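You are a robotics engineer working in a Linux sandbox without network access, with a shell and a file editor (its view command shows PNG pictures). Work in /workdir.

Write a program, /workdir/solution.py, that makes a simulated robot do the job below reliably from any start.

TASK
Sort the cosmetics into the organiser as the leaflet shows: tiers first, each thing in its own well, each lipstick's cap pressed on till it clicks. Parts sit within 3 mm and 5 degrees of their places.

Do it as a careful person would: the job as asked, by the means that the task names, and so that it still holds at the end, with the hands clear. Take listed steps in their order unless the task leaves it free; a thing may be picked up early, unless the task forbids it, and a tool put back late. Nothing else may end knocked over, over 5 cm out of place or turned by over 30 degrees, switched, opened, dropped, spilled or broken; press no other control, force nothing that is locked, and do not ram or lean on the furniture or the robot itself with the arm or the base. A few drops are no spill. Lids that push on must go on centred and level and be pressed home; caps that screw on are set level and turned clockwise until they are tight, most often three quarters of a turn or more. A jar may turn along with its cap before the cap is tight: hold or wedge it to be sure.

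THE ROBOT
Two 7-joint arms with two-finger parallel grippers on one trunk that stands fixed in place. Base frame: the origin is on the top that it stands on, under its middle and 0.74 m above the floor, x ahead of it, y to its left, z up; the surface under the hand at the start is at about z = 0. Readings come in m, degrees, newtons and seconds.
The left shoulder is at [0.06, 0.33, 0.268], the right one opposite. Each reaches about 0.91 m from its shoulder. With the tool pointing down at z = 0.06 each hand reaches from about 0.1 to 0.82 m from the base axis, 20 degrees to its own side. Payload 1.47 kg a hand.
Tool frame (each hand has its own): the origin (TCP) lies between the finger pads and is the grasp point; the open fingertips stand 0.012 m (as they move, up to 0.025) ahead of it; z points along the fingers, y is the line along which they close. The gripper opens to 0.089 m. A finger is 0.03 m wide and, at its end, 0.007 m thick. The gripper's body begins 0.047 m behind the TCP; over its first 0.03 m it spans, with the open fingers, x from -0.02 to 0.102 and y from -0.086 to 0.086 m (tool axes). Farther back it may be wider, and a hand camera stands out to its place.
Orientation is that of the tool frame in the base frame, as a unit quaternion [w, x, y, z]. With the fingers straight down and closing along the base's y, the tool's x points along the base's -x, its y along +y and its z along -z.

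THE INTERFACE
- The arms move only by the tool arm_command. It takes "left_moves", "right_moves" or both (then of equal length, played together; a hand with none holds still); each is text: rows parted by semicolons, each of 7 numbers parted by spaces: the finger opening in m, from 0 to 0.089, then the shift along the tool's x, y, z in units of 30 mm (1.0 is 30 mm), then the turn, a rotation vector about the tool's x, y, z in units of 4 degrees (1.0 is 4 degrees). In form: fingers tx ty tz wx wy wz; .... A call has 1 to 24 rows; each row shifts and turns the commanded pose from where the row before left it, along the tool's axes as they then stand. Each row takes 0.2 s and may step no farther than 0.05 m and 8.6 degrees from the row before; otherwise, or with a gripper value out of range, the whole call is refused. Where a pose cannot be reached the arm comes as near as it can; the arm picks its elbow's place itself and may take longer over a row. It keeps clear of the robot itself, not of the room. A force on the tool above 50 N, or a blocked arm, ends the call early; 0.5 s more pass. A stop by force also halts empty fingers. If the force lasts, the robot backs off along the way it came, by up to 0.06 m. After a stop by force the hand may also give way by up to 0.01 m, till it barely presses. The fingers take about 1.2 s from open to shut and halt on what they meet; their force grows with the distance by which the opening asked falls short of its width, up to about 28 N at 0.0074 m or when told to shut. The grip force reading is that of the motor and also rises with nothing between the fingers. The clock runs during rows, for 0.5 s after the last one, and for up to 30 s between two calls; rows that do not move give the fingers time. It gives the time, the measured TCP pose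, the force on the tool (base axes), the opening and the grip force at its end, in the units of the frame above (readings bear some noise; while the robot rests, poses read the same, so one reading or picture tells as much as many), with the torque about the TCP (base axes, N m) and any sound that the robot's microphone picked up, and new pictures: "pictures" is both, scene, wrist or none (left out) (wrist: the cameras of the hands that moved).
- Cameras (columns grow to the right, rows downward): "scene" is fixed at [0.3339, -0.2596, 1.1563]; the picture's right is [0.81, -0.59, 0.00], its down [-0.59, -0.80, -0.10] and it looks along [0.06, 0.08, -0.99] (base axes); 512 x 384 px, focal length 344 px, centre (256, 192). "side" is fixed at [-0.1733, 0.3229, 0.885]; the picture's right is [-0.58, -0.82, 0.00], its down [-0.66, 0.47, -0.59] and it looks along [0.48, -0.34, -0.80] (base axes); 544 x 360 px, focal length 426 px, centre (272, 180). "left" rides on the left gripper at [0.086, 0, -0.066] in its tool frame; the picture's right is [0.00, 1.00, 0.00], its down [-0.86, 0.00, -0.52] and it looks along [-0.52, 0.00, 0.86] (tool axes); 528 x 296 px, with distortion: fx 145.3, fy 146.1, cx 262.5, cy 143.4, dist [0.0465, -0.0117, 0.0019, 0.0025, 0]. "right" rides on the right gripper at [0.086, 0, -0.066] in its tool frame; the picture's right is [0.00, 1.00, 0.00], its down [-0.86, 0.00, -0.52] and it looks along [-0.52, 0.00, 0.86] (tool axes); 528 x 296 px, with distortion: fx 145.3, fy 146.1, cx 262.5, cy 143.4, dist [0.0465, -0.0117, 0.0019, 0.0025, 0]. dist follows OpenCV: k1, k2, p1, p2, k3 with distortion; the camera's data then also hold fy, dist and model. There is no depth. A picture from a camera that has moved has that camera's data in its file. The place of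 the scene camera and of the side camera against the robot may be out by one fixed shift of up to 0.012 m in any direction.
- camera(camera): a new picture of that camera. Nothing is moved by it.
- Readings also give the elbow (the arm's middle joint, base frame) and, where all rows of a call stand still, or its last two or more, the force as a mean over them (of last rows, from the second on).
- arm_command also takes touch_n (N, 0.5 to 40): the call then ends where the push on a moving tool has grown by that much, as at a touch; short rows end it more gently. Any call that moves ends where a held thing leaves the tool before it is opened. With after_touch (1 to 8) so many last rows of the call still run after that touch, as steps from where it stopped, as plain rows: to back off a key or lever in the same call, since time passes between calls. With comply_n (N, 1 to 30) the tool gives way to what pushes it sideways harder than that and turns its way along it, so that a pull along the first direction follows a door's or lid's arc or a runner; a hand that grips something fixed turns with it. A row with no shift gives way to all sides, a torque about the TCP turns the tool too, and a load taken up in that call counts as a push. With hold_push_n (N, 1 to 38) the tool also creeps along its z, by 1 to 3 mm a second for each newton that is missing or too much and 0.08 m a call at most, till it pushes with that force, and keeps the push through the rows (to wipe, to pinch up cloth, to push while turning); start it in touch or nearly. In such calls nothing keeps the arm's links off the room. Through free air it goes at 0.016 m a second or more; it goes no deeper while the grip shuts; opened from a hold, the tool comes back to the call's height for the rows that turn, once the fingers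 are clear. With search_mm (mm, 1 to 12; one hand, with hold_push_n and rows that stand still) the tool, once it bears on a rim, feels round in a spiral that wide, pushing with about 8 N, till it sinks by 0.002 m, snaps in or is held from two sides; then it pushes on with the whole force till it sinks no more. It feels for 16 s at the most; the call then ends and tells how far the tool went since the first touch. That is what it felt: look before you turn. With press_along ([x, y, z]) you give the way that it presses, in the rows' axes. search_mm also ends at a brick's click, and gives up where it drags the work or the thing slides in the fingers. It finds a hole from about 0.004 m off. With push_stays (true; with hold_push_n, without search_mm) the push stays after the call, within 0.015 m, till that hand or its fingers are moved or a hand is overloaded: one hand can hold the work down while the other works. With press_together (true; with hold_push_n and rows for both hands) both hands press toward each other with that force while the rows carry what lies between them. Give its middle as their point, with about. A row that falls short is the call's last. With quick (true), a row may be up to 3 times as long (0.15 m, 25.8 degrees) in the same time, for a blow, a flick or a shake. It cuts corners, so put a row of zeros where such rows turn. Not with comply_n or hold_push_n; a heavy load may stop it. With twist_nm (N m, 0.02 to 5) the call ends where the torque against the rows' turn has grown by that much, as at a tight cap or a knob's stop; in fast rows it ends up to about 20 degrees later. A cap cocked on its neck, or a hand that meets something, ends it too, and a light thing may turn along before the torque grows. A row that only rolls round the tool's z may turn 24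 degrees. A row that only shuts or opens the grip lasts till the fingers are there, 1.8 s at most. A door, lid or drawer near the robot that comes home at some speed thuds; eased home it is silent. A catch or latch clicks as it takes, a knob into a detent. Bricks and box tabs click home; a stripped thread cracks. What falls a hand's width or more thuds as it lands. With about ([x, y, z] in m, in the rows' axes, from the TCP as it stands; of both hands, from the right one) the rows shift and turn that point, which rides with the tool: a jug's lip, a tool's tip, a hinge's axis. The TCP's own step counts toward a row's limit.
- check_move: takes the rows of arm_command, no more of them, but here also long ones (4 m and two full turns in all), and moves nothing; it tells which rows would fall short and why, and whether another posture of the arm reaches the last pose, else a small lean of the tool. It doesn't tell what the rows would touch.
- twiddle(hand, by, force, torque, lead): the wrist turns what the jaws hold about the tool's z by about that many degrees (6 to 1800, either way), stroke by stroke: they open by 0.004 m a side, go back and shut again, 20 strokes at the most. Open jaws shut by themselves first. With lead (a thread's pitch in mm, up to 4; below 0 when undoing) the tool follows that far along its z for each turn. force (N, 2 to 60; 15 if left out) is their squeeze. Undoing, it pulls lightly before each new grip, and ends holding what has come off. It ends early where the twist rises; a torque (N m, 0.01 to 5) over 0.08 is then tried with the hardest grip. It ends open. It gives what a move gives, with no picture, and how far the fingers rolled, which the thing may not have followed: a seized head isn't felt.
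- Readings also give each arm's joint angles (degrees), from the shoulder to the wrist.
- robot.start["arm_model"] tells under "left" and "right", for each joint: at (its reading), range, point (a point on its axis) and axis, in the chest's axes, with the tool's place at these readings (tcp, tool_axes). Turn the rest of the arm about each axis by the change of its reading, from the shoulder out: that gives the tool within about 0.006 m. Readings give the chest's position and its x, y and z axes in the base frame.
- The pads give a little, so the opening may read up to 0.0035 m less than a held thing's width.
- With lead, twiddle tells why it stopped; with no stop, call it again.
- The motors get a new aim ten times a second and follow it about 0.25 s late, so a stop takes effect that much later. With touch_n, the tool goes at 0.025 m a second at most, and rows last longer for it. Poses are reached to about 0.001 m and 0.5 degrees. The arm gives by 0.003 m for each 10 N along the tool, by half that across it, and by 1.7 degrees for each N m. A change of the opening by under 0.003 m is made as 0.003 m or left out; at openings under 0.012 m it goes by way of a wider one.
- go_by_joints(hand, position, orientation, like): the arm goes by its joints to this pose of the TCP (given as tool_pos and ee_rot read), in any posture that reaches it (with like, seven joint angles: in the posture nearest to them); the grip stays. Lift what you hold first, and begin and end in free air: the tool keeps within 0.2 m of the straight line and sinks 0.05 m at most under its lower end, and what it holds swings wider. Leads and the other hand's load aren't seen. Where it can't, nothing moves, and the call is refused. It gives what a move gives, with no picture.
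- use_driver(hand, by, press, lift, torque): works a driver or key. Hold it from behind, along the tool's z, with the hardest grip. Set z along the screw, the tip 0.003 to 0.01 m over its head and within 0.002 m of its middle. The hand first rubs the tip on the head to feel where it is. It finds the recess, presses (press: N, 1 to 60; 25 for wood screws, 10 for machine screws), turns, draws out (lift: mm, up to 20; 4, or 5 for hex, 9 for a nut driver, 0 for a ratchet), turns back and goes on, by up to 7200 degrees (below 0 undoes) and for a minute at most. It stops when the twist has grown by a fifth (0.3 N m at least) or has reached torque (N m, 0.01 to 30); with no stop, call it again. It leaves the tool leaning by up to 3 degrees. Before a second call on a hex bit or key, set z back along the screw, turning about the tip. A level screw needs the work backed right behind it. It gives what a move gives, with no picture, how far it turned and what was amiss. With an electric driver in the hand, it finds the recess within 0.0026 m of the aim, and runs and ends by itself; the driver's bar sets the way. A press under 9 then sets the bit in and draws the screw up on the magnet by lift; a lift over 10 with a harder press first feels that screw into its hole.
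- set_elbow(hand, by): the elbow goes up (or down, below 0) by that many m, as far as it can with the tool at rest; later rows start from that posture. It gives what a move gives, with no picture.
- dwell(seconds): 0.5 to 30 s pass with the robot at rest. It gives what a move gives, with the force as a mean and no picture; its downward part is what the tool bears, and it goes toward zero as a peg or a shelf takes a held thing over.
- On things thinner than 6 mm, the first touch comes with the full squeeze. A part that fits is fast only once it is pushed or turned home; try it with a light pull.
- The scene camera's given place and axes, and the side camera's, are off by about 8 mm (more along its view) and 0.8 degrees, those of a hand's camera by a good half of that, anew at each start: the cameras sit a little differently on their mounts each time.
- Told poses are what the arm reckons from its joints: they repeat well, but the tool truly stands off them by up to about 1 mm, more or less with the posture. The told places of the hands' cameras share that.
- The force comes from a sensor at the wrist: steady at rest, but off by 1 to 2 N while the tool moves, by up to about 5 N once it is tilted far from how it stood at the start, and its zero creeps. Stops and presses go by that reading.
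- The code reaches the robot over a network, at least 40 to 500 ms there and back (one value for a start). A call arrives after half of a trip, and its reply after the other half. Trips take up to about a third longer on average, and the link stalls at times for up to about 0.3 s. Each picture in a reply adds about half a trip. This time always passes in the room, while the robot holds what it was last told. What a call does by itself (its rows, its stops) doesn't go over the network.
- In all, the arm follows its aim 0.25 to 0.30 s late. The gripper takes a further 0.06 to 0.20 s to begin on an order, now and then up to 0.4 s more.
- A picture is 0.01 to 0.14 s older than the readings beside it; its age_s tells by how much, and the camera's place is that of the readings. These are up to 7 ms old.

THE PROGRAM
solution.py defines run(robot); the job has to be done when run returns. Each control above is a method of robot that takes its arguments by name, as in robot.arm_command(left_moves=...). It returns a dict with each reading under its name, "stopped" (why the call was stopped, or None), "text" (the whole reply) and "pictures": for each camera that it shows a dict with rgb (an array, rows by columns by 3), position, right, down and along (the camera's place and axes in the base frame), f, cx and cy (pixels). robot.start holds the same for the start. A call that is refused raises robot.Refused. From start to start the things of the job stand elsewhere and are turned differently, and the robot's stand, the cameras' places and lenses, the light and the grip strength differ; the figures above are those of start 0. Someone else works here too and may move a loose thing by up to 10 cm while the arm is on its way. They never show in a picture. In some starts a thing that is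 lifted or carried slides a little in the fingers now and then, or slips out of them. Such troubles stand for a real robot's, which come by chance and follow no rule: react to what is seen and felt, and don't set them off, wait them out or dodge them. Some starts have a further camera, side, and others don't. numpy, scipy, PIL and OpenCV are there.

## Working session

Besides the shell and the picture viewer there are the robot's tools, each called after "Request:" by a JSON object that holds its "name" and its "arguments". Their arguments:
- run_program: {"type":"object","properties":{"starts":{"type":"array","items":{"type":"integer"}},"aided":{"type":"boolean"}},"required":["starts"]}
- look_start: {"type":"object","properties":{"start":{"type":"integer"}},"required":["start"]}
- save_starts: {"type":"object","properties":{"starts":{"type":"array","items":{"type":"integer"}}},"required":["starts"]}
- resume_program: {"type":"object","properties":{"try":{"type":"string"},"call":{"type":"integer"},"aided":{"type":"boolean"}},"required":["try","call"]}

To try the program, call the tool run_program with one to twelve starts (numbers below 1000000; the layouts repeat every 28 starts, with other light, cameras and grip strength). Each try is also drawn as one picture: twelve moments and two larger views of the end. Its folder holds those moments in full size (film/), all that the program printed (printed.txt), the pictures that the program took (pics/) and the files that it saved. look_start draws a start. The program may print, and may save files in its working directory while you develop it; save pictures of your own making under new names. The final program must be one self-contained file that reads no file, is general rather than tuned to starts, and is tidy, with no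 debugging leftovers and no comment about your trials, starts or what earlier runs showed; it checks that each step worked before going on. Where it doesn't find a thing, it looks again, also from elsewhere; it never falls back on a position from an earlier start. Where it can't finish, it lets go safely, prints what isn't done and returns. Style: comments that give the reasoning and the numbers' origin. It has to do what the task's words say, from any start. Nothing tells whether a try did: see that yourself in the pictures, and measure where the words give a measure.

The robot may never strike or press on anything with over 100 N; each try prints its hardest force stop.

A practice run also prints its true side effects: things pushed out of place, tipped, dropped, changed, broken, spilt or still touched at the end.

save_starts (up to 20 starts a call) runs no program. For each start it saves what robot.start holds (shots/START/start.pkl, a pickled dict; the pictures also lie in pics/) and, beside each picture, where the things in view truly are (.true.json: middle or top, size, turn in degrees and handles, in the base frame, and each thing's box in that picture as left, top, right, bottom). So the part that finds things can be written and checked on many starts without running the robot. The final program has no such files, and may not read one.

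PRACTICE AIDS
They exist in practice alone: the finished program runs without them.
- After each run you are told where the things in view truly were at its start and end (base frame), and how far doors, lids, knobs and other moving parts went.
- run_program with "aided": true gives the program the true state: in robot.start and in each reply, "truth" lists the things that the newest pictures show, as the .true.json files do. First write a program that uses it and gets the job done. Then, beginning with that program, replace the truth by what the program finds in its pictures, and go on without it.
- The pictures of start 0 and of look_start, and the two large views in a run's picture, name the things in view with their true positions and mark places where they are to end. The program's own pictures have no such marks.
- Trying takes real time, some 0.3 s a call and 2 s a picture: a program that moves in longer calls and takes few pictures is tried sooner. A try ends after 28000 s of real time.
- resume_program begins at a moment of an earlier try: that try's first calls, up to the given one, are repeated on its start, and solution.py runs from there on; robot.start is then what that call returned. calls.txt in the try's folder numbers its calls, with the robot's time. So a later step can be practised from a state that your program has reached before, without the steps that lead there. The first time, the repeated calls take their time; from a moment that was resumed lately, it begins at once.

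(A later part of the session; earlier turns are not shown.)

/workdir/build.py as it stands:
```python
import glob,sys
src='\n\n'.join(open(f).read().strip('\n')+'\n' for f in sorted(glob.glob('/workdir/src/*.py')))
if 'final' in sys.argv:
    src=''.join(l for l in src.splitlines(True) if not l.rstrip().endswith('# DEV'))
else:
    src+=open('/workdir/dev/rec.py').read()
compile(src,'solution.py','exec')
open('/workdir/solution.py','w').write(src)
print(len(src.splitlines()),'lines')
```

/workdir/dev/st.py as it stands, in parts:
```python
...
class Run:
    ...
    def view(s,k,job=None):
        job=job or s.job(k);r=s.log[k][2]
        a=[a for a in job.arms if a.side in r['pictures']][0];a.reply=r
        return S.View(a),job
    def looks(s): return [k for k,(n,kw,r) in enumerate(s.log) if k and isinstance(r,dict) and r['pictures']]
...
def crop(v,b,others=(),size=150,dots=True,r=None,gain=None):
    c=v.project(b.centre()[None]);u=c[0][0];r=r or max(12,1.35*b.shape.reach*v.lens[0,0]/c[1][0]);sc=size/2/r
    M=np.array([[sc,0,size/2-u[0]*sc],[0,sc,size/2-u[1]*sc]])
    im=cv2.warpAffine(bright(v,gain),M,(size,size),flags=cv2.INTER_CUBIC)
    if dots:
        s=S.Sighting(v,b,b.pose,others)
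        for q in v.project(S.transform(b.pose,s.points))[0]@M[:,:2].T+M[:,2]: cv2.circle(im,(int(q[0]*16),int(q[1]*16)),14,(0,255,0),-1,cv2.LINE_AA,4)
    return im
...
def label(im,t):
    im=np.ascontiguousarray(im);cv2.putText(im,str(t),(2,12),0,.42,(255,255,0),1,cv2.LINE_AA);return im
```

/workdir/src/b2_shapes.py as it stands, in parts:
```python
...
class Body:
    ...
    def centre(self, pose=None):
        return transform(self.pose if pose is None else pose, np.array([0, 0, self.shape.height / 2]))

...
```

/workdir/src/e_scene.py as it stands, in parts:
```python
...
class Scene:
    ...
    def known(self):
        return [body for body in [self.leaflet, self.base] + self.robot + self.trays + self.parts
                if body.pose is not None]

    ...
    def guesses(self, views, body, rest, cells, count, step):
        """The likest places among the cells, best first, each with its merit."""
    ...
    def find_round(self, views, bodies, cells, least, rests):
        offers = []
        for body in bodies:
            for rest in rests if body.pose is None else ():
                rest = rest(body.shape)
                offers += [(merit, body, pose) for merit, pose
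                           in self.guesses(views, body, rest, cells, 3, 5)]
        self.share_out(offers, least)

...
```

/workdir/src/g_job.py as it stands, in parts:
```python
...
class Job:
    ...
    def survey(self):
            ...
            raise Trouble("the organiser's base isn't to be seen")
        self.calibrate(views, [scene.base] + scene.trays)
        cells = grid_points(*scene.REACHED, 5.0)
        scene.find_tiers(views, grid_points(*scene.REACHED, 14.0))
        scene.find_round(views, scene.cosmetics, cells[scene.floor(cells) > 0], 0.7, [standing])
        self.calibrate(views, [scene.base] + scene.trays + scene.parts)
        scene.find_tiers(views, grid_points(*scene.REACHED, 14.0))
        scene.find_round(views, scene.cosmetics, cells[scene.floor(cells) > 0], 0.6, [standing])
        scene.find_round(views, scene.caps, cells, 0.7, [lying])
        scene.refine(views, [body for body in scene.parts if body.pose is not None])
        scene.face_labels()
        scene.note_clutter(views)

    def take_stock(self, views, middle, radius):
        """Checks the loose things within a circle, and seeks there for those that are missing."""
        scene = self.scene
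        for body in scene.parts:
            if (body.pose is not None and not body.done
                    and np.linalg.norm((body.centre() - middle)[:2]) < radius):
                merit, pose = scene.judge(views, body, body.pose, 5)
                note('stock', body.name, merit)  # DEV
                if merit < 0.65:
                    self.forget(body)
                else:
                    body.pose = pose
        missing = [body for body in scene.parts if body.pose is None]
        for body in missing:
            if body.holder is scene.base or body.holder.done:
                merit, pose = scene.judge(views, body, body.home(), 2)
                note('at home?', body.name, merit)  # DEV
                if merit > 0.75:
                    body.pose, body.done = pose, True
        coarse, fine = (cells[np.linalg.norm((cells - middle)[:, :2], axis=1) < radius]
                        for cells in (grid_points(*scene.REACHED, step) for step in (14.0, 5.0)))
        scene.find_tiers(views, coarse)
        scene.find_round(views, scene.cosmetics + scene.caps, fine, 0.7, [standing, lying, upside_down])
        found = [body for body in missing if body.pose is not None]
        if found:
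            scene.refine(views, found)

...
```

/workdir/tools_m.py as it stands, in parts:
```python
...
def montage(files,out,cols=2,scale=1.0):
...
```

View /workdir/tmp/a.png

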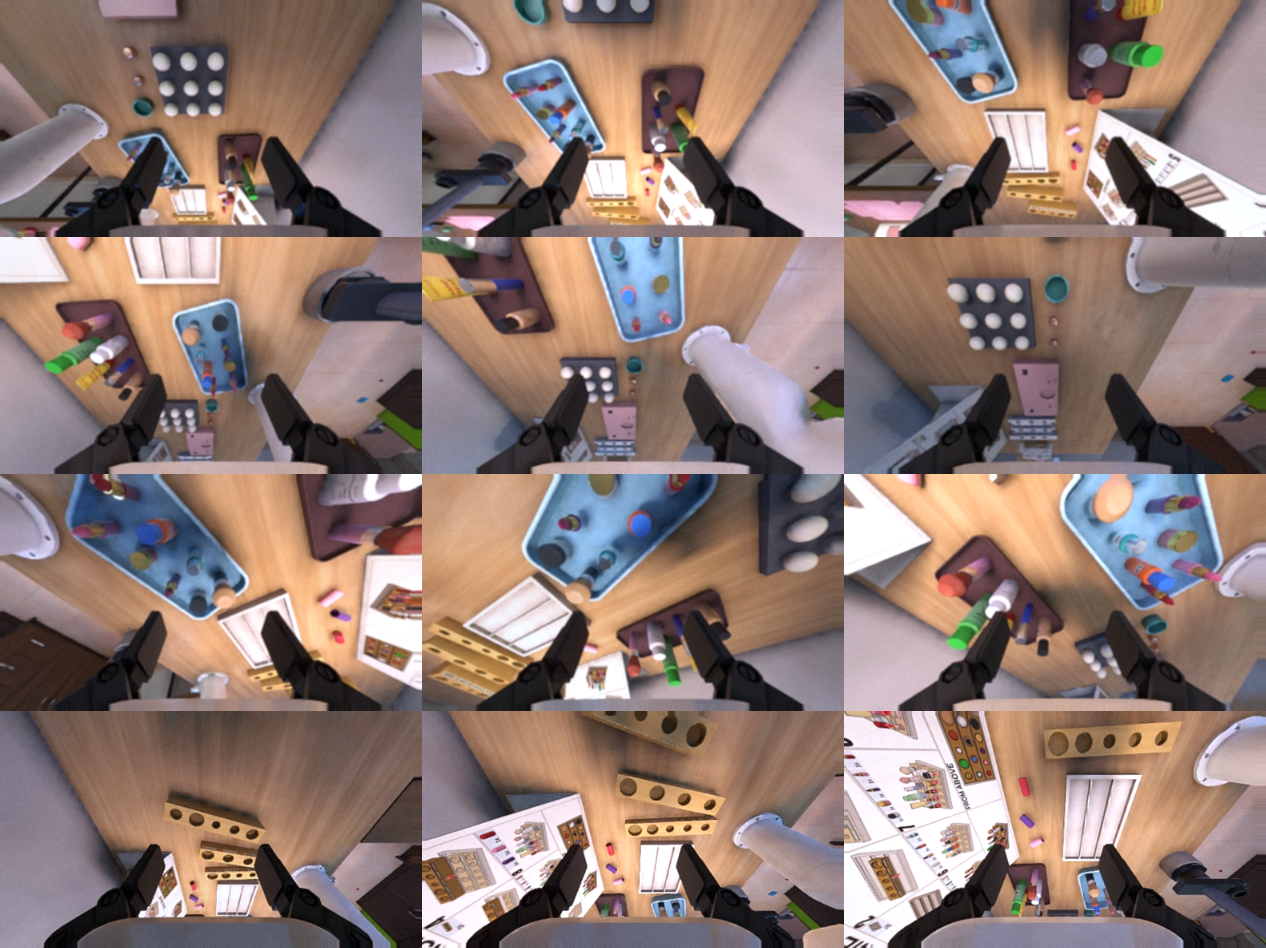

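```bash
cd /workdir && python3 - <<'E'
import re
p='src/e_scene.py';s=open(p).read()
s=s.replace("""                           in self.guesses(views, body, rest, cells, 3, 5)]""","""                           in self.guesses(views, body, rest, cells, 10 if body in self.caps else 4, 5)]""")
open(p,'w').write(s)
p='src/g_job.py';s=open(p).read()
s=s.replace("scene.find_round(views, scene.caps, cells, 0.7, [lying])","scene.find_round(views, scene.caps, cells, 0.9, [lying])")
s=s.replace("scene.find_round(views, scene.cosmetics + scene.caps, fine, 0.7, [standing, lying, upside_down])","scene.find_round(views, scene.cosmetics + scene.caps, fine, 0.85, [standing, lying, upside_down])")
open(p,'w').write(s)
E
python3 build.py
```

```text
1933 lines
```

Request:
{"name": "run_program", "arguments": {"starts": [0,1]}}

```text
start 0: the program crashed; ended at 1545 s after 819 calls; force stops 0; side effects: org cleanser is still touched; picture: runs/016_start0/film.png
truly, at the start (base frame, m): low tier middle [0.333, -0.354, 0.013], turned 3.0 degrees; lipstick middle [0.255, 0.254, 0.038], turned -75.0 degrees; lipstick middle [0.193, 0.238, 0.038], turned -75.0 degrees; lipstick middle [0.225, 0.114, 0.038], turned -75.0 degrees; glitter pot middle [0.209, 0.176, 0.022], turned -75.0 degrees; hair wax pot middle [0.241, 0.052, 0.023], turned -75.0 degrees; middle tier middle [0.351, -0.451, 0.02], turned -12.0 degrees; cologne bottle middle [0.287, 0.13, 0.039], turned -75.0 degrees; primer bottle middle [0.271, 0.192, 0.045], turned -75.0 degrees; foundation bottle middle [0.5, 0.239, 0.047], turned -87.0 degrees; cleansing milk bottle middle [0.507, 0.111, 0.046], turned -87.0 degrees; high tier middle [0.425, -0.587, 0.028], turned 163.0 degrees; hand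 cream tube middle [0.568, 0.179, 0.053], turned -87.0 degrees; aloe gel bottle middle [0.571, 0.115, 0.06], turned -87.0 degrees; mascara middle [0.504, 0.175, 0.052], turned -87.0 degrees; blusher brush middle [0.51, 0.047, 0.055], turned -87.0 degrees
truly, at the end (base frame, m): low tier middle [0.277, -0.16, 0.023], turned -90.0 degrees; lipstick middle [0.255, 0.254, 0.038], turned -75.0 degrees; lipstick middle [0.193, 0.238, 0.038], turned -75.0 degrees; lipstick middle [0.225, 0.114, 0.038], turned -75.0 degrees; glitter pot middle [0.209, 0.176, 0.022], turned -75.0 degrees; hair wax pot middle [0.241, 0.052, 0.023], turned -75.0 degrees; middle tier middle [0.327, -0.16, 0.03], turned -90.0 degrees; cologne bottle middle [0.326, -0.063, 0.066], turned -89.0 degrees; primer bottle middle [0.326, -0.127, 0.072], turned -88.0 degrees; foundation bottle middle [0.5, 0.239, 0.047], turned -87.0 degrees; cleansing milk bottle middle [0.326, -0.259, 0.073], turned -89.0 degrees; high tier middle [0.379, -0.16, 0.038], turned -90.0 degrees; hand cream tube middle [0.455, -0.104, 0.011], turned -3.0 degrees; aloe gel bottle middle [0.379, -0.111, 0.1], turned -90.0 degrees; mascara middle [0.379, -0.16, 0.092], turned -95.0 degrees; blusher brush middle [0.379, -0.209, 0.095], turned -89.0 degrees
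the hand met something over the low tier
the hand met something over the purple cap
the tube has shifted
the tube isn't where it was
the tube isn't where it was
the fingers didn't close on the tube
the hand met something over the tube
the hand met something over the tube
the blusher doesn't sit in its place
Traceback (most recent call last):
  File "solution.py", line 1931, in run
    _run(rec)
    ~~~~^^^^^
  File "solution.py", line 1859, in run
    job.sort()
    ~~~~~~~~^^
  File "solution.py", line 1846, in sort
    self.work_on(body, self.finished)
    ~~~~~~~~~~~~^^^^^^^^^^^^^^^^^^^^^
  File "solution.py", line 1823, in work_on
    self.next_step(body)
    ~~~~~~~~~~~~~~^^^^^^
  File "solution.py", line 1802, in next_step
    self.put_home(body)
    ~~~~~~~~~~~~~^^^^^^
  File "solution.py", line 1783, in put_home
    self.insert(arm, hold, goal)
    ~~~~~~~~~~~^^^^^^^^^^^^^^^^^
  File "solution.py", line 1701, in insert
    note('SEARCH', (body.pose - holder.pose @ seat)[:3, 3], arm.reply['stopped'][30:80])  # DEV
                                                            ~~~~~~~~~~~~~~~~~~~~^^^^^^^
TypeError: 'NoneType' object is not subscriptable

start 1: the program crashed; ended at 1414 s after 753 calls; force stops 0; side effects: org cologne is still touched; org aloe is still touched; picture: runs/016_start1/film.png
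truly, at the start (base frame, m): low tier middle [0.376, -0.259, 0.013], turned 0.0 degrees; lipstick middle [0.322, 0.375, 0.038], turned -104.0 degrees; lipstick middle [0.26, 0.39, 0.038], turned -104.0 degrees; lipstick middle [0.229, 0.266, 0.038], turned -104.0 degrees; glitter pot middle [0.244, 0.328, 0.022], turned -104.0 degrees; hair wax pot middle [0.213, 0.204, 0.023], turned -104.0 degrees; middle tier middle [0.381, -0.324, 0.02], turned 1.0 degrees; cologne bottle middle [0.291, 0.25, 0.039], turned -104.0 degrees; primer bottle middle [0.307, 0.312, 0.045], turned -104.0 degrees; foundation bottle middle [0.453, 0.345, 0.047], turned -85.0 degrees; cleansing milk bottle middle [0.465, 0.218, 0.046], turned -85.0 degrees; high tier middle [0.404, -0.426, 0.028], turned 164.0 degrees; hand cream tube middle [0.523, 0.288, 0.053], turned -85.0 degrees; aloe gel bottle middle [0.529, 0.224, 0.06], turned -85.0 degrees; mascara middle [0.459, 0.282, 0.052], turned -85.0 degrees; blusher brush middle [0.471, 0.154, 0.055], turned -85.0 degrees
truly, at the end (base frame, m): low tier middle [0.277, -0.014, 0.03], turned -90.0 degrees; lipstick middle [0.322, 0.375, 0.038], turned -104.0 degrees; lipstick middle [0.26, 0.39, 0.038], turned -104.0 degrees; lipstick middle [0.229, 0.266, 0.038], turned -104.0 degrees; glitter pot middle [0.244, 0.328, 0.022], turned -104.0 degrees; hair wax pot middle [0.213, 0.204, 0.023], turned -104.0 degrees; middle tier middle [0.329, -0.061, 0.032], turned -90.0 degrees; cologne bottle middle [0.332, 0.037, 0.068], turned -87.0 degrees; primer bottle middle [0.307, 0.312, 0.045], turned -104.0 degrees; foundation bottle middle [0.453, 0.345, 0.047], turned -85.0 degrees; cleansing milk bottle middle [0.465, 0.218, 0.046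], turned -85.0 degrees; high tier middle [0.379, -0.06, 0.038], turned -90.0 degrees; hand cream tube middle [0.172, -0.062, 0.011], turned 30.0 degrees; aloe gel bottle middle [0.38, -0.011, 0.101], turned -88.0 degrees; mascara middle [0.378, -0.06, 0.092], turned -90.0 degrees; blusher brush middle [0.379, -0.109, 0.095], turned -91.0 degrees
the left arm can't get there: it found no way there; nothing moved
the left arm can't get there: it found no way there; nothing moved
the left arm can't get there: it found no way there; nothing moved
the left arm can't get there: it found no way there; nothing moved
the left arm can't get there: it found no way there; nothing moved
the left arm can't get there: it found no way there; nothing moved
the tube has shifted
the tube isn't where it was
the tube isn't where it was
the left arm can't come down there
the left arm can't come down there
the left arm can't come down there
the blusher doesn't sit in its place
Traceback (most recent call last):
  File "solution.py", line 1931, in run
    _run(rec)
    ~~~~^^^^^
  File "solution.py", line 1859, in run
    job.sort()
    ~~~~~~~~^^
  File "solution.py", line 1846, in sort
    self.work_on(body, self.finished)
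    ~~~~~~~~~~~~^^^^^^^^^^^^^^^^^^^^^
  File "solution.py", line 1823, in work_on
    self.next_step(body)
    ~~~~~~~~~~~~~~^^^^^^
  File "solution.py", line 1802, in next_step
    self.put_home(body)
    ~~~~~~~~~~~~~^^^^^^
  File "solution.py", line 1783, in put_home
    self.insert(arm, hold, goal)
    ~~~~~~~~~~~^^^^^^^^^^^^^^^^^
  File "solution.py", line 1701, in insert
    note('SEARCH', (body.pose - holder.pose @ seat)[:3, 3], arm.reply['stopped'][30:80])  # DEV
                                                            ~~~~~~~~~~~~~~~~~~~~^^^^^^^
TypeError: 'NoneType' object is not subscriptable
```

```bash
cd /workdir; grep -v ' travel ' runs/016_start0/notes.txt | cut -c1-140 | grep -v ' nb ' | head -230
```

```text
59 BY JOINTS [24.2 -53.1 -63.1 131 -45.7 83.5 -109] [-58.0 -17.7 -.00 135 .00 63.0 -148]
75 mount left [-2.93 5.1 5.7] [-.01 -.02 .02]
75 mount right [.22 6.6 .05] [.01 .12 .27]
75 found low tier 1.61 [333 -354 .00] 1.00
75 found middle tier 1.55 [350 -450 .00] 1.00
75 found high tier 1.18 [425 -587 .00] 1.00
75 found wax 1.46 [241 51.7 3.0] 1.00
75 found milk 1.44 [509 111 4.0] 1.00
75 found primer 1.32 [270 191 3.0] 1.00
75 found blusher 1.27 [512 47.6 4.0] 1.00
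75 found glitter 1.25 [208 176 3.0] 1.00
75 found mascara 1.11 [504 175 4.0] 1.00
75 found aloe 1.07 [572 115 4.0] 1.00
75 found foundation 1.03 [502 240 4.0] 1.00
75 found pink lipstick .99 [191 238 3.0] 1.00
75 found tube .98 [568 180 4.0] 1.00
75 found purple lipstick .96 [224 113 3.0] 1.00
75 found kabuki .88 [302 67.9 3.0] 1.00
75 found red lipstick .88 [254 254 3.0] 1.00
75 found cologne .86 [287 129 3.0] 1.00
75 mount left [-2.87 3.4 6.2] [-.29 -.03 .09]
75 mount right [.80 6.3 -.14] [-.06 .02 .21]
75 found red cap 1.34 [507 -247 10.5] .00
75 found pink cap 1.33 [476 -108 10.5] .00
75 found purple cap 1.32 [503 -157 10.5] .00
76 PLAN home low tier right 2.46 [.00 -.00 37.3] -1.00 -180 -.00
80 confirm low tier 1.35 [.44 -.03] .08
83 TROUBLE the hand met something over the low tier
101 stock middle tier 1.25
101 at home? low tier -.62
101 found low tier 1.46 [393 -332 .00] 1.00
101 PLAN home low tier right 4.6 [.00 -.00 37.3] -1.00 -180 -.00
105 confirm low tier 1.35 [.27 .19] .03
109 confirm low tier 1.38 [-.05 -.21] .05
113 width low tier 46.0 46.0 53.4
117 inhand [1.35 1.35] [.00 .00 -.00 -.00 .00 .00] [.10 -.01 -.22 -.00 .04 -.10]
117 confirm base 1.78 [.39 .68] .01
121 inhand [1.25 1.27] [-.41 .00 .00 -.00 .00 -.00] [-.02 .01 .05 -.00 -.07 -.13]
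121 confirm base 1.63 [-.04 .42] .14
125 insert low tier [-.27 .16 10.7]
126 SEARCH [-.71 -2.44 .10]  it sank and bears again, or is held from two side
129 confirm base 1.72 [-.02 -.81] .16
129 confirm low tier 1.54 [-.48 -1.91] .29
129 HOME low tier [-.47 -.96 -.00]
131 PLAN home middle tier right 1.09 [.00 -.00 52.3] -1.00 -180 .00
134 confirm middle tier 1.15 [-.38 -.13] .35
138 confirm middle tier 1.21 [-.12 -.12] .01
142 width middle tier 46.0 46.0 58.0
146 inhand [1.31 1.44] [1.09 -.00 -.00 -.00 -.00 .00] [1.27 -.02 -.34 .00 -.18 -.06]
146 confirm base 1.75 [.14 .61] .03
150 inhand [1.40 1.43] [-.41 .00 .83 .00 .00 .00] [-.05 .01 .04 -.01 -.07 .01]
150 confirm base 1.67 [-.07 .02] .10
154 insert middle tier [.01 -.59 8.4]
155 SEARCH [-.37 -2.57 .13]  it sank and bears again, or is held from two side
158 confirm base 1.74 [-.02 -.52] .10
158 confirm middle tier 1.49 [-.45 -1.56] .04
158 HOME middle tier [-.42 -1.03 -.00]
160 PLAN home high tier right .32 [-.00 .00 67.3] -1.00 .00 .00
164 confirm high tier .98 [.60 .20] .13
167 confirm high tier 1.02 [-.00 -.15] .00
171 width high tier 46.0 46.0 58.0
175 inhand [1.53 1.54] [-.41 -.00 .00 -.00 -.00 -.00] [-.11 -.05 -.11 .02 -.12 -.19]
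175 unseen base
179 inhand [1.53 1.53] [.00 .00 .00 .00 -.00 -.00] [.02 -.00 -.08 .00 .09 .04]
179 unseen base
183 insert high tier [-.12 -.18 10.0]
184 SEARCH [-.22 -1.33 -.20]  it sank and bears again, or is held from two side
187 unseen base
187 confirm high tier 1.64 [-.68 -.69] .02
187 HOME high tier [-.68 -.69 -.00]
195 confirm red cap 1.09 [1.42 -1.87] 3.7
202 confirm red cap .98 [-2.17 2.32] 4.7
202 MOUTH red cap -.31 -2.19
203 PLAN over red cap right [350 -420 .00] 1.00
208 confirm red cap 1.35 [.07 .73] .65
212 confirm red cap 1.31 [-.53 .07] .55
216 width red cap 20.4 20.9 32.9
220 inhand [.80 .90] [-3.1 .00 4.0 .00 .36 -.00] [-.33 .07 .14 -.02 -.40 .00]
224 down red cap [.50 -.95 .44]
230 confirm red cap 1.15 [.67 -1.11] .00
230 WAY UP red cap -.09
238 confirm pink cap 1.03 [.66 .81] 1.08
244 confirm pink cap 1.16 [-1.84 -.90] .53
244 MOUTH pink cap -1.26 -.78
245 PLAN over pink cap right [460 -408 10.5] .00
251 confirm pink cap 1.08 [1.25 .82] .76
255 confirm pink cap .77 [-.85 -1.10] .55
259 width pink cap 20.4 20.9 32.9
263 inhand [1.05 1.14] [-1.42 .00 3.0 .00 -6.0 -.00] [.13 .03 .66 -.00 .18 .01]
267 down pink cap [.87 -.66 -.69]
270 confirm pink cap 1.37 [.44 1.58] .43
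271 PLAN over pink cap right [440 -510 .00] 1.00
275 confirm pink cap 1.29 [-1.13 1.31] 3.8
279 confirm pink cap .70 [2.03 -.61] 5.2
283 width pink cap 20.8 20.9 32.9
287 inhand [.10 .26] [-2.41 -.00 4.0 .00 3.1 .00] [-2.67 .13 4.1 -.04 3.1 .01]
291 down pink cap [-.80 .23 -.67]
297 confirm pink cap 1.10 [.98 -.23] .00
297 WAY UP pink cap .04
304 confirm purple cap 1.05 [1.23 -1.05] 1.07
310 confirm purple cap 1.17 [-1.99 2.22] 1.50
310 MOUTH purple cap -1.92 -.54
311 PLAN over purple cap right [578 -580 10.5] .00
316 confirm purple cap 1.33 [.60 -1.54] 2.53
320 confirm purple cap .75 [1.56 -.70] .87
324 width purple cap 20.4 20.9 32.9
329 inhand [.86 1.05] [-2.50 -.00 4.8 -.00 -3.3 -.00] [-2.32 -.01 3.8 .00 -3.7 -.00]
333 down purple cap [.25 .29 -3.4]
336 confirm purple cap 1.37 [3.9 -1.41] .24
337 PLAN over purple cap right [320 -540 .00] 1.00
340 confirm purple cap 1.34 [-.60 -.11] .76
343 TROUBLE the hand met something over the purple cap
361 stock pink cap 1.21
361 found purple cap 1.32 [582 -583 10.5] .00
366 confirm purple cap 1.28 [-.49 .87] 1.15
372 confirm purple cap 1.03 [1.72 -2.77] .95
372 MOUTH purple cap -2.19 -.23
373 PLAN over purple cap right [460 -408 10.5] .00
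379 confirm purple cap 1.42 [-.53 2.26] 2.37
383 confirm purple cap .94 [-.75 .36] 1.47
387 width purple cap 20.8 20.9 32.9
391 inhand [.90 1.03] [-2.08 -.00 4.0 -.00 -2.35 .00] [-2.35 -.02 3.1 .00 -2.81 -.00]
395 down purple cap [1.00 .56 -2.44]
398 confirm purple cap 1.31 [-1.86 -2.29] .15
399 PLAN over purple cap right [320 -540 .00] 1.00
402 confirm purple cap 1.28 [.48 .39] 3.0
406 confirm purple cap 1.04 [-.83 .69] .15
410 width purple cap 20.8 20.9 32.9
414 inhand [.50 .58] [-4.8 .00 6.5 -.00 3.2 -.00] [-.13 .05 .65 -.03 .00 .01]
418 down purple cap [.75 .14 .27]
424 confirm purple cap .92 [.66 -1.61] .00
424 WAY UP purple cap -.13
426 PLAN home kabuki right .08 [-.00 .00 46.7] -1.00 -45.0 .00
431 confirm kabuki .97 [-.57 -.42] .00
435 confirm kabuki .75 [-.05 -1.56] .00
439 width kabuki 31.3 30.7 49.7
443 inhand [.86 1.05] [-6.0 .00 8.0 -.00 7.0 -.00] [-5.9 -.27 7.7 -.03 7.0 .02]
443 confirm high tier 1.41 [.12 -.58] .01
446 inhand [.88 .93] [-2.00 .00 2.18 .00 2.55 .00] [.10 .08 -.13 -.03 .11 -.00]
446 confirm high tier 1.32 [.56 -.18] .15
450 insert kabuki [-.67 -.59 18.8]
451 SEARCH [-2.04 -1.60 5.7]  it sank and bears again, or is held from two side
454 confirm high tier 1.35 [-.05 .47] .38
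454 confirm kabuki .95 [-1.25 -1.75] .00
454 HOME kabuki [-1.86 -2.23 .00]
456 PLAN home mascara right .00 [-.00 -.00 93.1] -1.00 75.0 .00
460 confirm mascara 1.31 [-.67 -.43] .00
463 confirm mascara 1.12 [.66 -.17] .00
467 width mascara 18.9 19.0 31.0
471 inhand [.99 1.06] [-2.18 .00 2.18 .00 -.00 -.00] [-.44 .07 .18 -.05 -.78 -.00]
471 confirm high tier 1.43 [.27 .42] .06
474 inhand [1.09 1.10] [-1.82 -.00 1.82 .00 .00 .00] [-.10 .22 .08 -.13 .24 -.00]
474 confirm high tier 1.37 [.08 -.09] .04
478 insert mascara [.20 .49 2.94]
481 confirm high tier 1.35 [-.36 .36] .05
481 confirm mascara 1.13 [1.07 .09] .00
481 HOME mascara [1.43 -.27 -.00]
483 PLAN home tube left 1.00 [-.00 .00 75.1] -1.00 .00 .00
490 confirm tube 1.35 [-2.30 -8.1] .56
490 TROUBLE the tube has shifted
491 PLAN home tube left .00 [-.00 .00 75.1] -1.00 .00 .00
494 confirm tube 1.28 [-.51 .62] 13.6
498 confirm tube 1.09 [1.11 4.7] 19.6
502 width tube 17.6 15.8 27.8
507 inhand [1.05 1.32] [.58 .00 4.8 .00 -8.2 .00] [.69 .02 4.7 .11 -8.0 .01]
507 confirm high tier 1.22 [1.05 .18] .66
510 inhand [1.18 1.44] [-.50 -.00 14.8 .00 -12.0 -.00] [.18 .40 16.9 .05 -11.1 .02]
510 unseen high tier
514 insert tube [.32 -2.85 -.29]
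517 confirm high tier 1.24 [-.99 .08] .62
517 confirm tube -.16
517 TROUBLE the tube isn't where it was
535 stock blusher 1.35
535 stock wax 1.53
535 at home? tube -.46
535 found tube .87 [461 -57.2 13.0] .00
535 PLAN over tube right [602 -594 13.0] .00
542 confirm tube 1.01 [.06 .73] .12
546 confirm tube .17
546 TROUBLE the tube isn't where it was
555 BY JOINTS [-51.8 40.8 101 127 -43.6 68.7 -73.4] [37.6 -3.8 -.00 130 .00 54.3 -106]
567 stock blusher 1.38
567 at home? tube -.35
567 found tube 1.06 [459 -57.0 13.0] .00
567 PLAN over tube right [470 -439 13.0] .00
571 confirm tube 1.27 [1.13 .86] .92
575 confirm tube 1.20 [-.21 .60] .16
579 width tube 24.4 30.4 38.0
580 TROUBLE the fingers didn't close on the tube
598 stock blusher 1.36
598 at home? tube -.33
598 found tube 1.06 [458 -57.5 13.0] .00
598 PLAN over tube right [470 -439 13.0] .00
602 confirm tube .94 [.84 2.12] .90
605 TROUBLE the hand met something over the tube
614 BY JOINTS [-52.9 35.5 100 127 -38.7 65.8 -76.5] [37.9 -3.8 -.00 130 .00 54.3 -106]
626 stock blusher 1.36
626 at home? tube -.30
626 found tube 1.06 [459 -56.9 13.0] .00
626 PLAN over tube right [602 -594 13.0] .00
630 confirm tube .99 [.79 .76] .84
633 TROUBLE the hand met something over the tube
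651 stock blusher 1.37
651 at home? tube -.27
651 found tube 1.05 [458 -57.3 13.0] .00
651 PLAN home blusher right .08 [-.00 -.00 60.0] -1.00 30.0 .00
656 confirm blusher 1.18 [-.41 -1.84] .00
660 confirm blusher 1.06 [.79 -.11] .00
664 width blusher 22.9 23.3 42.1
668 inhand [.88 1.12] [-9.1 .00 10.6 -.00 5.0 .00] [-8.9 -.15 10.7 .06 5.4 .01]
668 confirm high tier 1.72 [-.11 -.38] .10
671 inhand [.95 .96] [-.83 .00 .83 .00 .83 .00] [-.01 .06 -.04 -.05 .20 .00]
671 confirm high tier 1.55 [.27 -.22] .02
675 insert blusher [.06 -.54 15.2]
676 SEARCH [3.5 -7.2 -1.68]  it sank and bears again, or is held from two side
679 confirm high tier 1.64 [-.34 -.08] .27
679 confirm blusher 1.13 [1.34 -3.3] .00
679 HOME blusher [1.91 -3.2 -.00]
679 TROUBLE the blusher doesn't sit in its place
682 BY JOINTS [-66.3 -38.8 73.8 132 40.7 67.5 -15.2] [16.9 -8.9 -.00 135 .00 53.9 16.9]
700 stock tube .96
700 at home? blusher 1.01
701 PLAN home aloe left 1.00 [.00 .00 116] -1.00 -120 .00
708 confirm aloe 1.47 [-.72 -1.12] .00
711 confirm aloe 1.21 [.21 .24] .00
715 width aloe 26.9 27.0 39.0
719 inhand [1.03 1.13] [-4.3 .00 3.8 -.00 1.65 .00] [-.20 -.18 .06 .11 -.08 .00]
719 confirm high tier 1.11 [.50 -.92] .26
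722 inhand [1.16 1.22] [-4.0 .00 4.0 .00 1.82 -.00] [-.23 -.01 .15 .04 .05 -.00]
722 confirm high tier 1.08 [-.51 .01] .02
```

View /workdir/runs/016_start0/film.png

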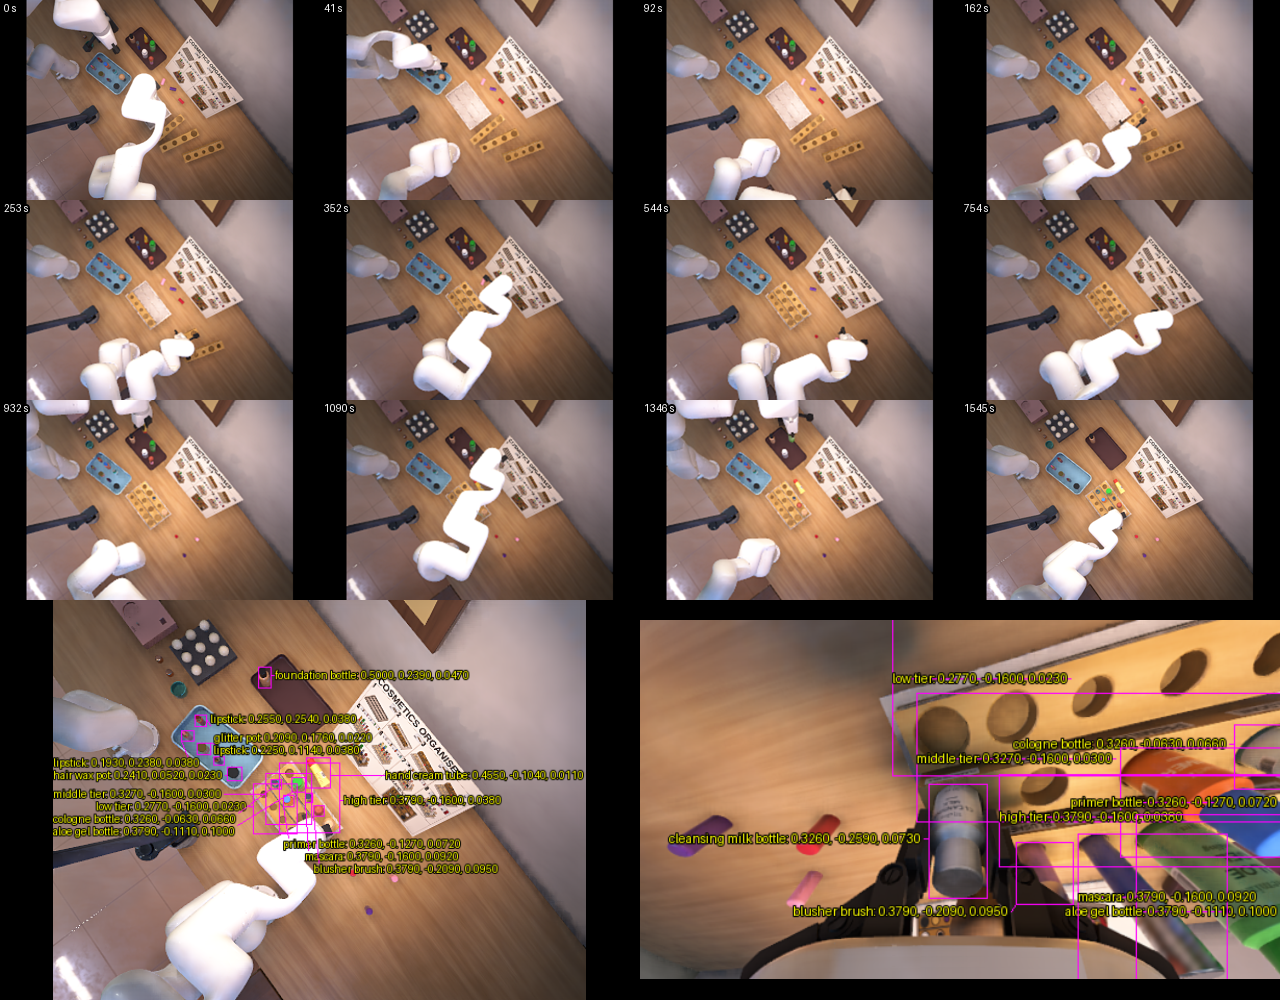

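```bash
cd /workdir && grep -v ' travel ' runs/016_start0/notes.txt | cut -c1-120 | grep -v ' nb ' | tail -n +231; echo; grep -v ' nb ' runs/016_start1/notes.txt | cut -c1-130 | grep -v found | head -120
```

```text
726 insert aloe [.31 -.24 2.78]
729 confirm high tier 1.05 [.50 -.08] .07
729 confirm aloe 1.17 [-.79 1.71] .00
729 HOME aloe [-1.35 1.79 -.00]
731 PLAN home cologne left .56 [.00 -.00 78.1] -1.00 -225 .00
735 confirm cologne .73 [-.40 .37] .00
739 confirm cologne .93 [-.11 -.03] .00
743 width cologne 17.6 17.4 29.4
747 inhand [.76 .88] [-4.1 -.00 3.2 .00 .99 -.00] [-4.1 -.10 3.6 .09 .90 .00]
747 confirm middle tier 1.73 [-.45 -.13] .24
751 inhand [.75 .85] [-2.31 -.00 1.82 -.00 3.0 .00] [.30 -.05 -.34 .05 .68 .00]
751 confirm middle tier 1.57 [.12 .53] .10
755 insert cologne [1.22 1.43 -3.0]
758 confirm middle tier 1.68 [-.12 -.51] .23
758 confirm cologne .85 [.45 -.08] .00
758 HOME cologne [.96 .43 -.00]
760 PLAN home primer right 1.00 [-.00 -.00 88.1] -1.00 90.0 .00
768 confirm primer 1.40 [.89 -1.19] .00
772 confirm primer 1.22 [.57 .40] .00
776 width primer 20.8 21.0 33.0
780 inhand [.80 .98] [-6.3 .00 6.8 -.00 1.82 .00] [-5.9 .19 6.0 -.09 2.44 -.01]
780 confirm middle tier 1.51 [-.29 .21] .30
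784 inhand [.69 .73] [-.50 -.00 .99 -.00 -.00 -.00] [.33 -.30 -.31 .19 .55 .00]
784 confirm middle tier 1.43 [.31 -.27] .03
788 insert primer [-1.06 .47 14.6]
789 SEARCH [7.7 1.31 -5.3]  it sank and bears again, or is held from two side
792 confirm middle tier 1.43 [.06 .35] .11
792 confirm primer 1.07 [.43 1.43] .00
792 HOME primer [.44 1.08 -.00]
794 PLAN home milk right .94 [-.00 -.00 66.4] -1.00 75.0 .00
798 confirm milk 1.56 [-.06 -.14] .00
802 confirm milk 1.48 [.69 -.11] .00
806 width milk 34.4 36.0 48.0
810 inhand [1.28 1.45] [-3.7 .00 3.2 -.00 2.18 -.00] [-3.3 .08 2.83 .02 1.94 -.00]
810 confirm middle tier 1.53 [.34 -.35] .33
814 inhand [1.47 1.49] [-.83 .00 .83 -.00 .99 .00] [.38 -.10 -.34 .09 .48 -.00]
814 confirm middle tier 1.35 [.07 -.29] .06
818 insert milk [.30 .22 16.9]

2 travel right [130 -700 300] -260 room 99.0 1 gap 1.95 .49 dq 26.3 
4 travel left [440 450 230] -90.0 room 99.0 1 gap .52 .30 dq 4.6 
7 travel left [440 250 230] -90.0 room 99.0 1 gap .73 .41 dq 22.3 
10 travel left [440 50.0 230] -90.0 room 99.0 1 gap 1.32 .34 dq 36.9 
14 travel left [260 50.0 230] 90.0 room 99.0 1 gap .59 .16 dq 25.6 
17 travel left [260 250 230] 90.0 room 74.7 1 gap .94 .47 dq .51 
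20 travel left [260 450 230] 90.0 room 74.6 1 gap 1.44 .41 dq 34.8 
23 travel left [300 100 160] -120 room 96.1 1 gap 1.05 .34 dq 45.7 
27 travel left [330 150 160] -30.0 room 99.0 1 gap 1.10 .29 dq 27.5 
30 travel left [400 120 160] 60.0 room 99.0 1 gap 1.69 .19 dq 1.71 
34 travel left [130 700 300] -100 room 99.0 1 gap .32 .12 dq 40.7 
36 travel right [440 -650 230] 90.0 room 99.0 1 gap 2.52 .44 dq 4.8 
39 travel right [440 -450 230] 90.0 room 99.0 1 gap .44 .44 dq 10.7 
42 travel right [440 -250 230] 90.0 room 99.0 1 gap .83 .23 dq 28.0 
45 travel right [440 -50.0 230] 90.0 room 99.0 1 gap 1.14 .23 dq 42.9 
49 travel right [260 -50.0 230] -90.0 room 99.0 1 gap 1.17 .32 dq 28.2 
52 travel right [260 -250 230] -90.0 room 74.7 1 gap 1.48 .51 dq 3.3 
55 travel right [260 -450 230] -90.0 room 75.3 1 gap .49 .44 dq 32.2 
58 travel right [260 -650 230] -90.0 room 99.0 1 gap .59 .36 dq 62.8 
61 travel right [300 -100 160] -240 room 99.0 1 gap 1.90 .44 dq 28.0 
65 travel right [330 -150 160] 30.0 room 99.0 1 gap .54 .26 dq 11.0 
68 travel right [400 -120 160] -60.0 room 99.0 1 gap .71 .19 dq 15.1 
70 mount left [-3.1 4.9 3.3] [-.10 .20 -.27]
70 mount right [-.95 -3.3 .80] [.21 .11 .14]
70 mount left [-3.6 4.5 3.1] [-.20 .33 -.28]
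70 mount right [-.44 -2.87 .40] [.27 .01 .13]
71 PLAN home low tier right 2.32 [.00 -.00 37.3] -1.00 -180 -.00
73 travel right [425 -259 156] -180 room 95.8 1 gap .75 .39 dq 16.5 
75 confirm low tier .69 [1.50 -.30] .08
79 confirm low tier .71 [-.12 -.44] .00
83 width low tier 46.1 46.0 54.2
85 travel right [278 -59.7 172] 89.9 room 82.0 1 gap 1.03 .39 dq 20.4 
87 inhand [.45 .62] [-5.2 .00 .83 -.00 .00 .00] [-4.6 .19 .50 -.01 .52 -.01]
87 confirm base 1.80 [.24 .43] .05
91 inhand [.57 .62] [-2.60 .00 -.00 -.00 -.00 .00] [.34 -.01 -.34 -.00 .03 .05]
91 confirm base 1.54 [.17 .70] .12
95 insert low tier [.45 .30 11.8]
96 SEARCH [-1.57 -.31 4.1]  it sank and bears again, or is held from two side
99 confirm base 1.75 [-.49 -.52] .16
99 confirm low tier .85 [-1.67 1.98] .39
99 HOME low tier [-1.17 2.64 -.00]
101 PLAN home middle tier right .64 [.00 -.00 52.3] -1.00 -180 -.00
102 travel right [381 -324 155] -179 room 91.2 1 gap 1.01 .39 dq 22.4 
104 confirm middle tier 1.42 [-.17 -.60] .17
108 confirm middle tier 1.52 [-.25 -.09] .01
112 width middle tier 46.1 46.0 58.0
114 travel right [328 -58.8 187] 89.9 room 94.6 1 gap 1.19 .46 dq 20.5 
116 inhand [1.66 1.66] [-.00 -.00 .00 -.00 .00 -.00] [.37 .16 -.43 .00 -.16 -.06]
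116 confirm base 1.62 [.14 -.47] .00
120 inhand [1.51 1.51] [-.00 .00 -.00 -.00 -.00 -.00] [.11 .04 -.06 -.00 .09 .01]
120 confirm base 1.82 [.09 .42] .07
124 insert middle tier [-.67 -1.47 2.01]
127 confirm base 1.74 [-.16 .23] .06
127 confirm middle tier 1.70 [-.59 -.72] .05
127 HOME middle tier [-.43 -.96 -.00]
129 PLAN home high tier right .32 [-.00 .00 67.3] -1.00 .00 -.00
130 travel right [404 -426 155] -196 room 78.8 1 gap 1.03 .42 dq 21.5 
132 confirm high tier 1.41 [-.24 -.26] .10
135 confirm high tier 1.41 [.07 -.70] .05
139 width high tier 46.1 46.0 58.0
141 travel right [379 -59.0 201] -90.1 room 68.4 1 gap 1.94 .31 dq .52 
143 inhand [1.62 1.62] [.00 .00 .00 .00 -.00 -.00] [.14 .23 -.02 .00 -.14 .15]
143 unseen base
147 inhand [1.64 1.64] [-.00 -.00 .00 .00 .00 .00] [.04 .02 -.10 .00 -.02 .01]
147 unseen base
151 insert high tier [.42 -.80 10.7]
152 SEARCH [.61 -2.46 .22]  it sank and bears again, or is held from two side
155 unseen base
155 confirm high tier 1.71 [.05 -1.33] .02
155 HOME high tier [.05 -1.33 -.00]
160 travel right [430 -249 146] 70.2 room 74.5 1 gap .44 .60 dq .64 
164 confirm red cap 1.20 [.55 1.16] .34
167 travel right [476 -119 146] -109 room 76.1 1 gap .70 .35 dq 6.2 
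170 confirm red cap 1.30 [-2.13 -2.50] 2.25
170 MOUTH red cap -2.15 -.69
171 PLAN over red cap right [440 -300 .00] 1.00
175 travel right [454 -184 159] 68.3 room 81.9 1 gap 1.00 .30 dq 21.0 
177 confirm red cap 1.41 [1.57 2.38] 1.02
181 confirm red cap 1.10 [-.06 .62] .29
185 width red cap 20.8 20.9 32.9
188 travel right [450 -283 173] -120 room 88.9 1 gap .56 .33 dq .39 
190 inhand [1.06 1.32] [-2.91 -.00 4.0 -.00 .46 -.00] [-2.79 .08 3.9 -.01 .40 -.00]
194 down red cap [.28 .41 -.15]
198 travel right [442 -297 156] -120 room 97.1 1 gap .62 .29 dq 7.9 
200 confirm red cap 1.12 [1.53 1.02] .00
200 WAY UP red cap .22
203 travel right [526 -164 146] 9.2 room 78.7 1 gap .72 .35 dq 43.1 
207 confirm pink cap 1.15 [-.76 -2.26] 1.78
209 travel right [499 1.27 146] -92.6 room 59.1 1 gap .28 .21 dq 6.9 
213 confirm pink cap .81 [.97 1.46] .16
213 MOUTH pink cap -.74 -1.39
214 PLAN over pink cap left [350 -420 .00] 1.00
217 travel right [130 -700 300] -260 room 35.4 1 gap .81 .16 dq 57.2 
220 travel left [483 -65.5 160] -112 room 61.9 1 gap 1.22 .37 dq 30.4 
222 confirm pink cap 1.34 [-.78 -.05] .73
226 confirm pink cap 1.29 [-1.64 .15] 2.85
230 width pink cap 20.8 20.9 30.8
232 travel left [350 -400 174] -90.0 room 76.6 1 gap 302 75.8 dq 85.5 
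232 BY JOINTS [55.9 71.3 23.9 20.3 -51.3 117 130] [62.7 47.3 5.3 70.1 19.8 31.6 141]
236 travel left [341 -404 164] -240 room 59.2 1 gap 1.87 .11 dq 99.5 
236 BY JOINTS [52.8 47.4 18.7 78.8 -93.2 12.3 85.5] [85.7 47.3 -19.9 89.7 6.3 -8.2 12.7]
241 inhand [1.20 1.29] [-.51 .00 -.99 -.00 2.18 .00] [.23 .15 -.60 -.02 .36 .00]
245 down pink cap [-.21 -1.21 .68]
247 PLAN over pink cap left [350 -420 .00] 1.00
248 travel left [341 -404 159] -240 room 94.7 1 gap .31 .23 dq 3.7 
250 confirm pink cap 1.05 [-.58 -.29] .01
254 confirm pink cap 1.35 [-.50 -.33] .68
258 width pink cap 20.8 20.9 32.9
260 travel left [350 -401 173] -90.2 room 45.6 1 gap 10.5 120 dq 86.4 
260 BY JOINTS [83.8 73.0 -40.5 25.1 15.0 69.5 55.0] [62.7 47.7 5.3 69.3 19.3 32.4 141]
264 travel left [341 -404 164] -240 room 47.6 1 gap 1.30 .33 dq 5.1 
266 inhand [1.21 1.32] [-.18 .00 -1.82 -.00 6.6 .00] [.11 .02 -.35 -.00 .25 -.00]
270 down pink cap [.48 -.79 .32]
272 PLAN over pink cap left [350 -420 .00] 1.00
273 travel left [341 -404 159] -240 room 94.7 1 gap .54 .54 dq 5.1 
275 confirm pink cap 1.04 [.09 -1.25] .16
279 confirm pink cap 1.32 [.25 .09] .64
283 width pink cap 20.8 20.9 32.9
285 travel left [350 -401 173] -90.4 room 43.3 1 gap 11.4 119 dq 85.1 
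285 BY JOINTS [82.7 74.9 -41.5 21.3 16.0 71.2 56.1] [62.7 47.7 5.3 69.1 19.3 32.7 141]
```

```bash
cd /workdir/dev; export OMP_NUM_THREADS=1; grep -E 'found|stock' ../runs/016_start1/notes.txt | head -22 | cut -c1-70; grep -E 'tube' ../runs/016_start1/notes.txt | cut -c1-130; cat > sh.py <<'E'
from st import *
# sh.py RUN body k1 k2 ... : crops
R=Run(sys.argv[1]);ims=[]
for k in map(int,sys.argv[3:]):
    k=max(j for j in R.looks() if j<=k)
    v,job=R.view(k);sc=job.scene
    names=sys.argv[2].split(',')
    b=sc.by[names[0]]
    if b.pose is None: b.pose=R.job(k-3).scene.by[names[0]].pose
    ims.append(label(crop(v,b,sc.known(),300,r=max(30,1.5*b.shape.reach*145/np.linalg.norm(v.eye-b.centre()))),k))
montage(ims,'../tmp/a.png',4)
E
python3 sh.py 016_start0 tube 490 494 498 507 510 517 542 546
```

```text
70 found middle tier 1.61 [381 -324 .00] 1.00
70 found high tier 1.44 [403 -426 .00] 1.00
70 found low tier 1.22 [423 -259 .00] 1.00
70 found wax 1.52 [213 204 3.0] 1.00
70 found milk 1.47 [464 218 4.0] 1.00
70 found primer 1.35 [306 312 3.0] 1.00
70 found blusher 1.27 [471 153 4.0] 1.00
70 found aloe 1.26 [528 223 4.0] 1.00
70 found foundation 1.21 [453 345 4.0] 1.00
70 found glitter 1.16 [244 329 3.0] 1.00
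70 found tube 1.11 [523 287 4.0] 1.00
70 found pink lipstick 1.09 [260 390 3.0] 1.00
70 found kabuki 1.09 [275 188 3.0] 1.00
70 found mascara .99 [458 280 4.0] 1.00
70 found purple lipstick .89 [228 266 3.0] 1.00
70 found cologne .85 [291 250 3.0] 1.00
70 found red cap 1.41 [441 -219 10.5] .00
70 found pink cap 1.36 [482 -66.9 10.5] .00
70 found purple cap 1.34 [441 -102 10.5] .00
234 TROUBLE the left arm can't get there: it found no way there; nothi
262 TROUBLE the left arm can't get there: it found no way there; nothi
287 TROUBLE the left arm can't get there: it found no way there; nothi
70 found tube 1.11 [523 287 4.0] 1.00
484  nb tube 1.18 464
508 PLAN home tube left .00 [-.00 .00 75.1] -1.00 .00 -.00
513 confirm tube 1.43 [-3.3 -11.6] 14.8
513 TROUBLE the tube has shifted
514 PLAN home tube left .00 [-.00 .00 75.1] -1.00 .00 -.00
517 confirm tube 1.49 [3.3 -3.0] 3.7
521 confirm tube 1.21 [-1.03 3.7] 3.8
525 width tube 17.6 15.8 27.8
536 insert tube [-.12 .36 3.7]
539 confirm tube -.18
539 TROUBLE the tube isn't where it was
557 at home? tube -.35
557 found tube 1.14 [501 32.2 13.0] .00
557 PLAN over tube left [170 -60.0 .00] 1.00
561 confirm tube 1.30 [.34 1.85] .92
565 confirm tube 1.11 [.25 -1.86] .01
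569 width tube 23.7 28.3 45.4
580 down tube [.12 .85 56.5]
583 confirm tube -.88
583 TROUBLE the tube isn't where it was
604 at home? tube -.68
604 found tube 1.13 [178 -91.2 13.0] .00
604 PLAN over tube left [170 -60.0 .00] 1.00
610 PLAN over tube left [170 -60.0 .00] 1.00
616 PLAN over tube left [128 -185 13.0] .00
623 confirm tube 1.30 [.05 -.39] .36
627 confirm tube 1.17 [.58 -.95] 1.29
631 width tube 25.9 30.4 45.4
647 down tube [.20 -.93 -5.8]
```

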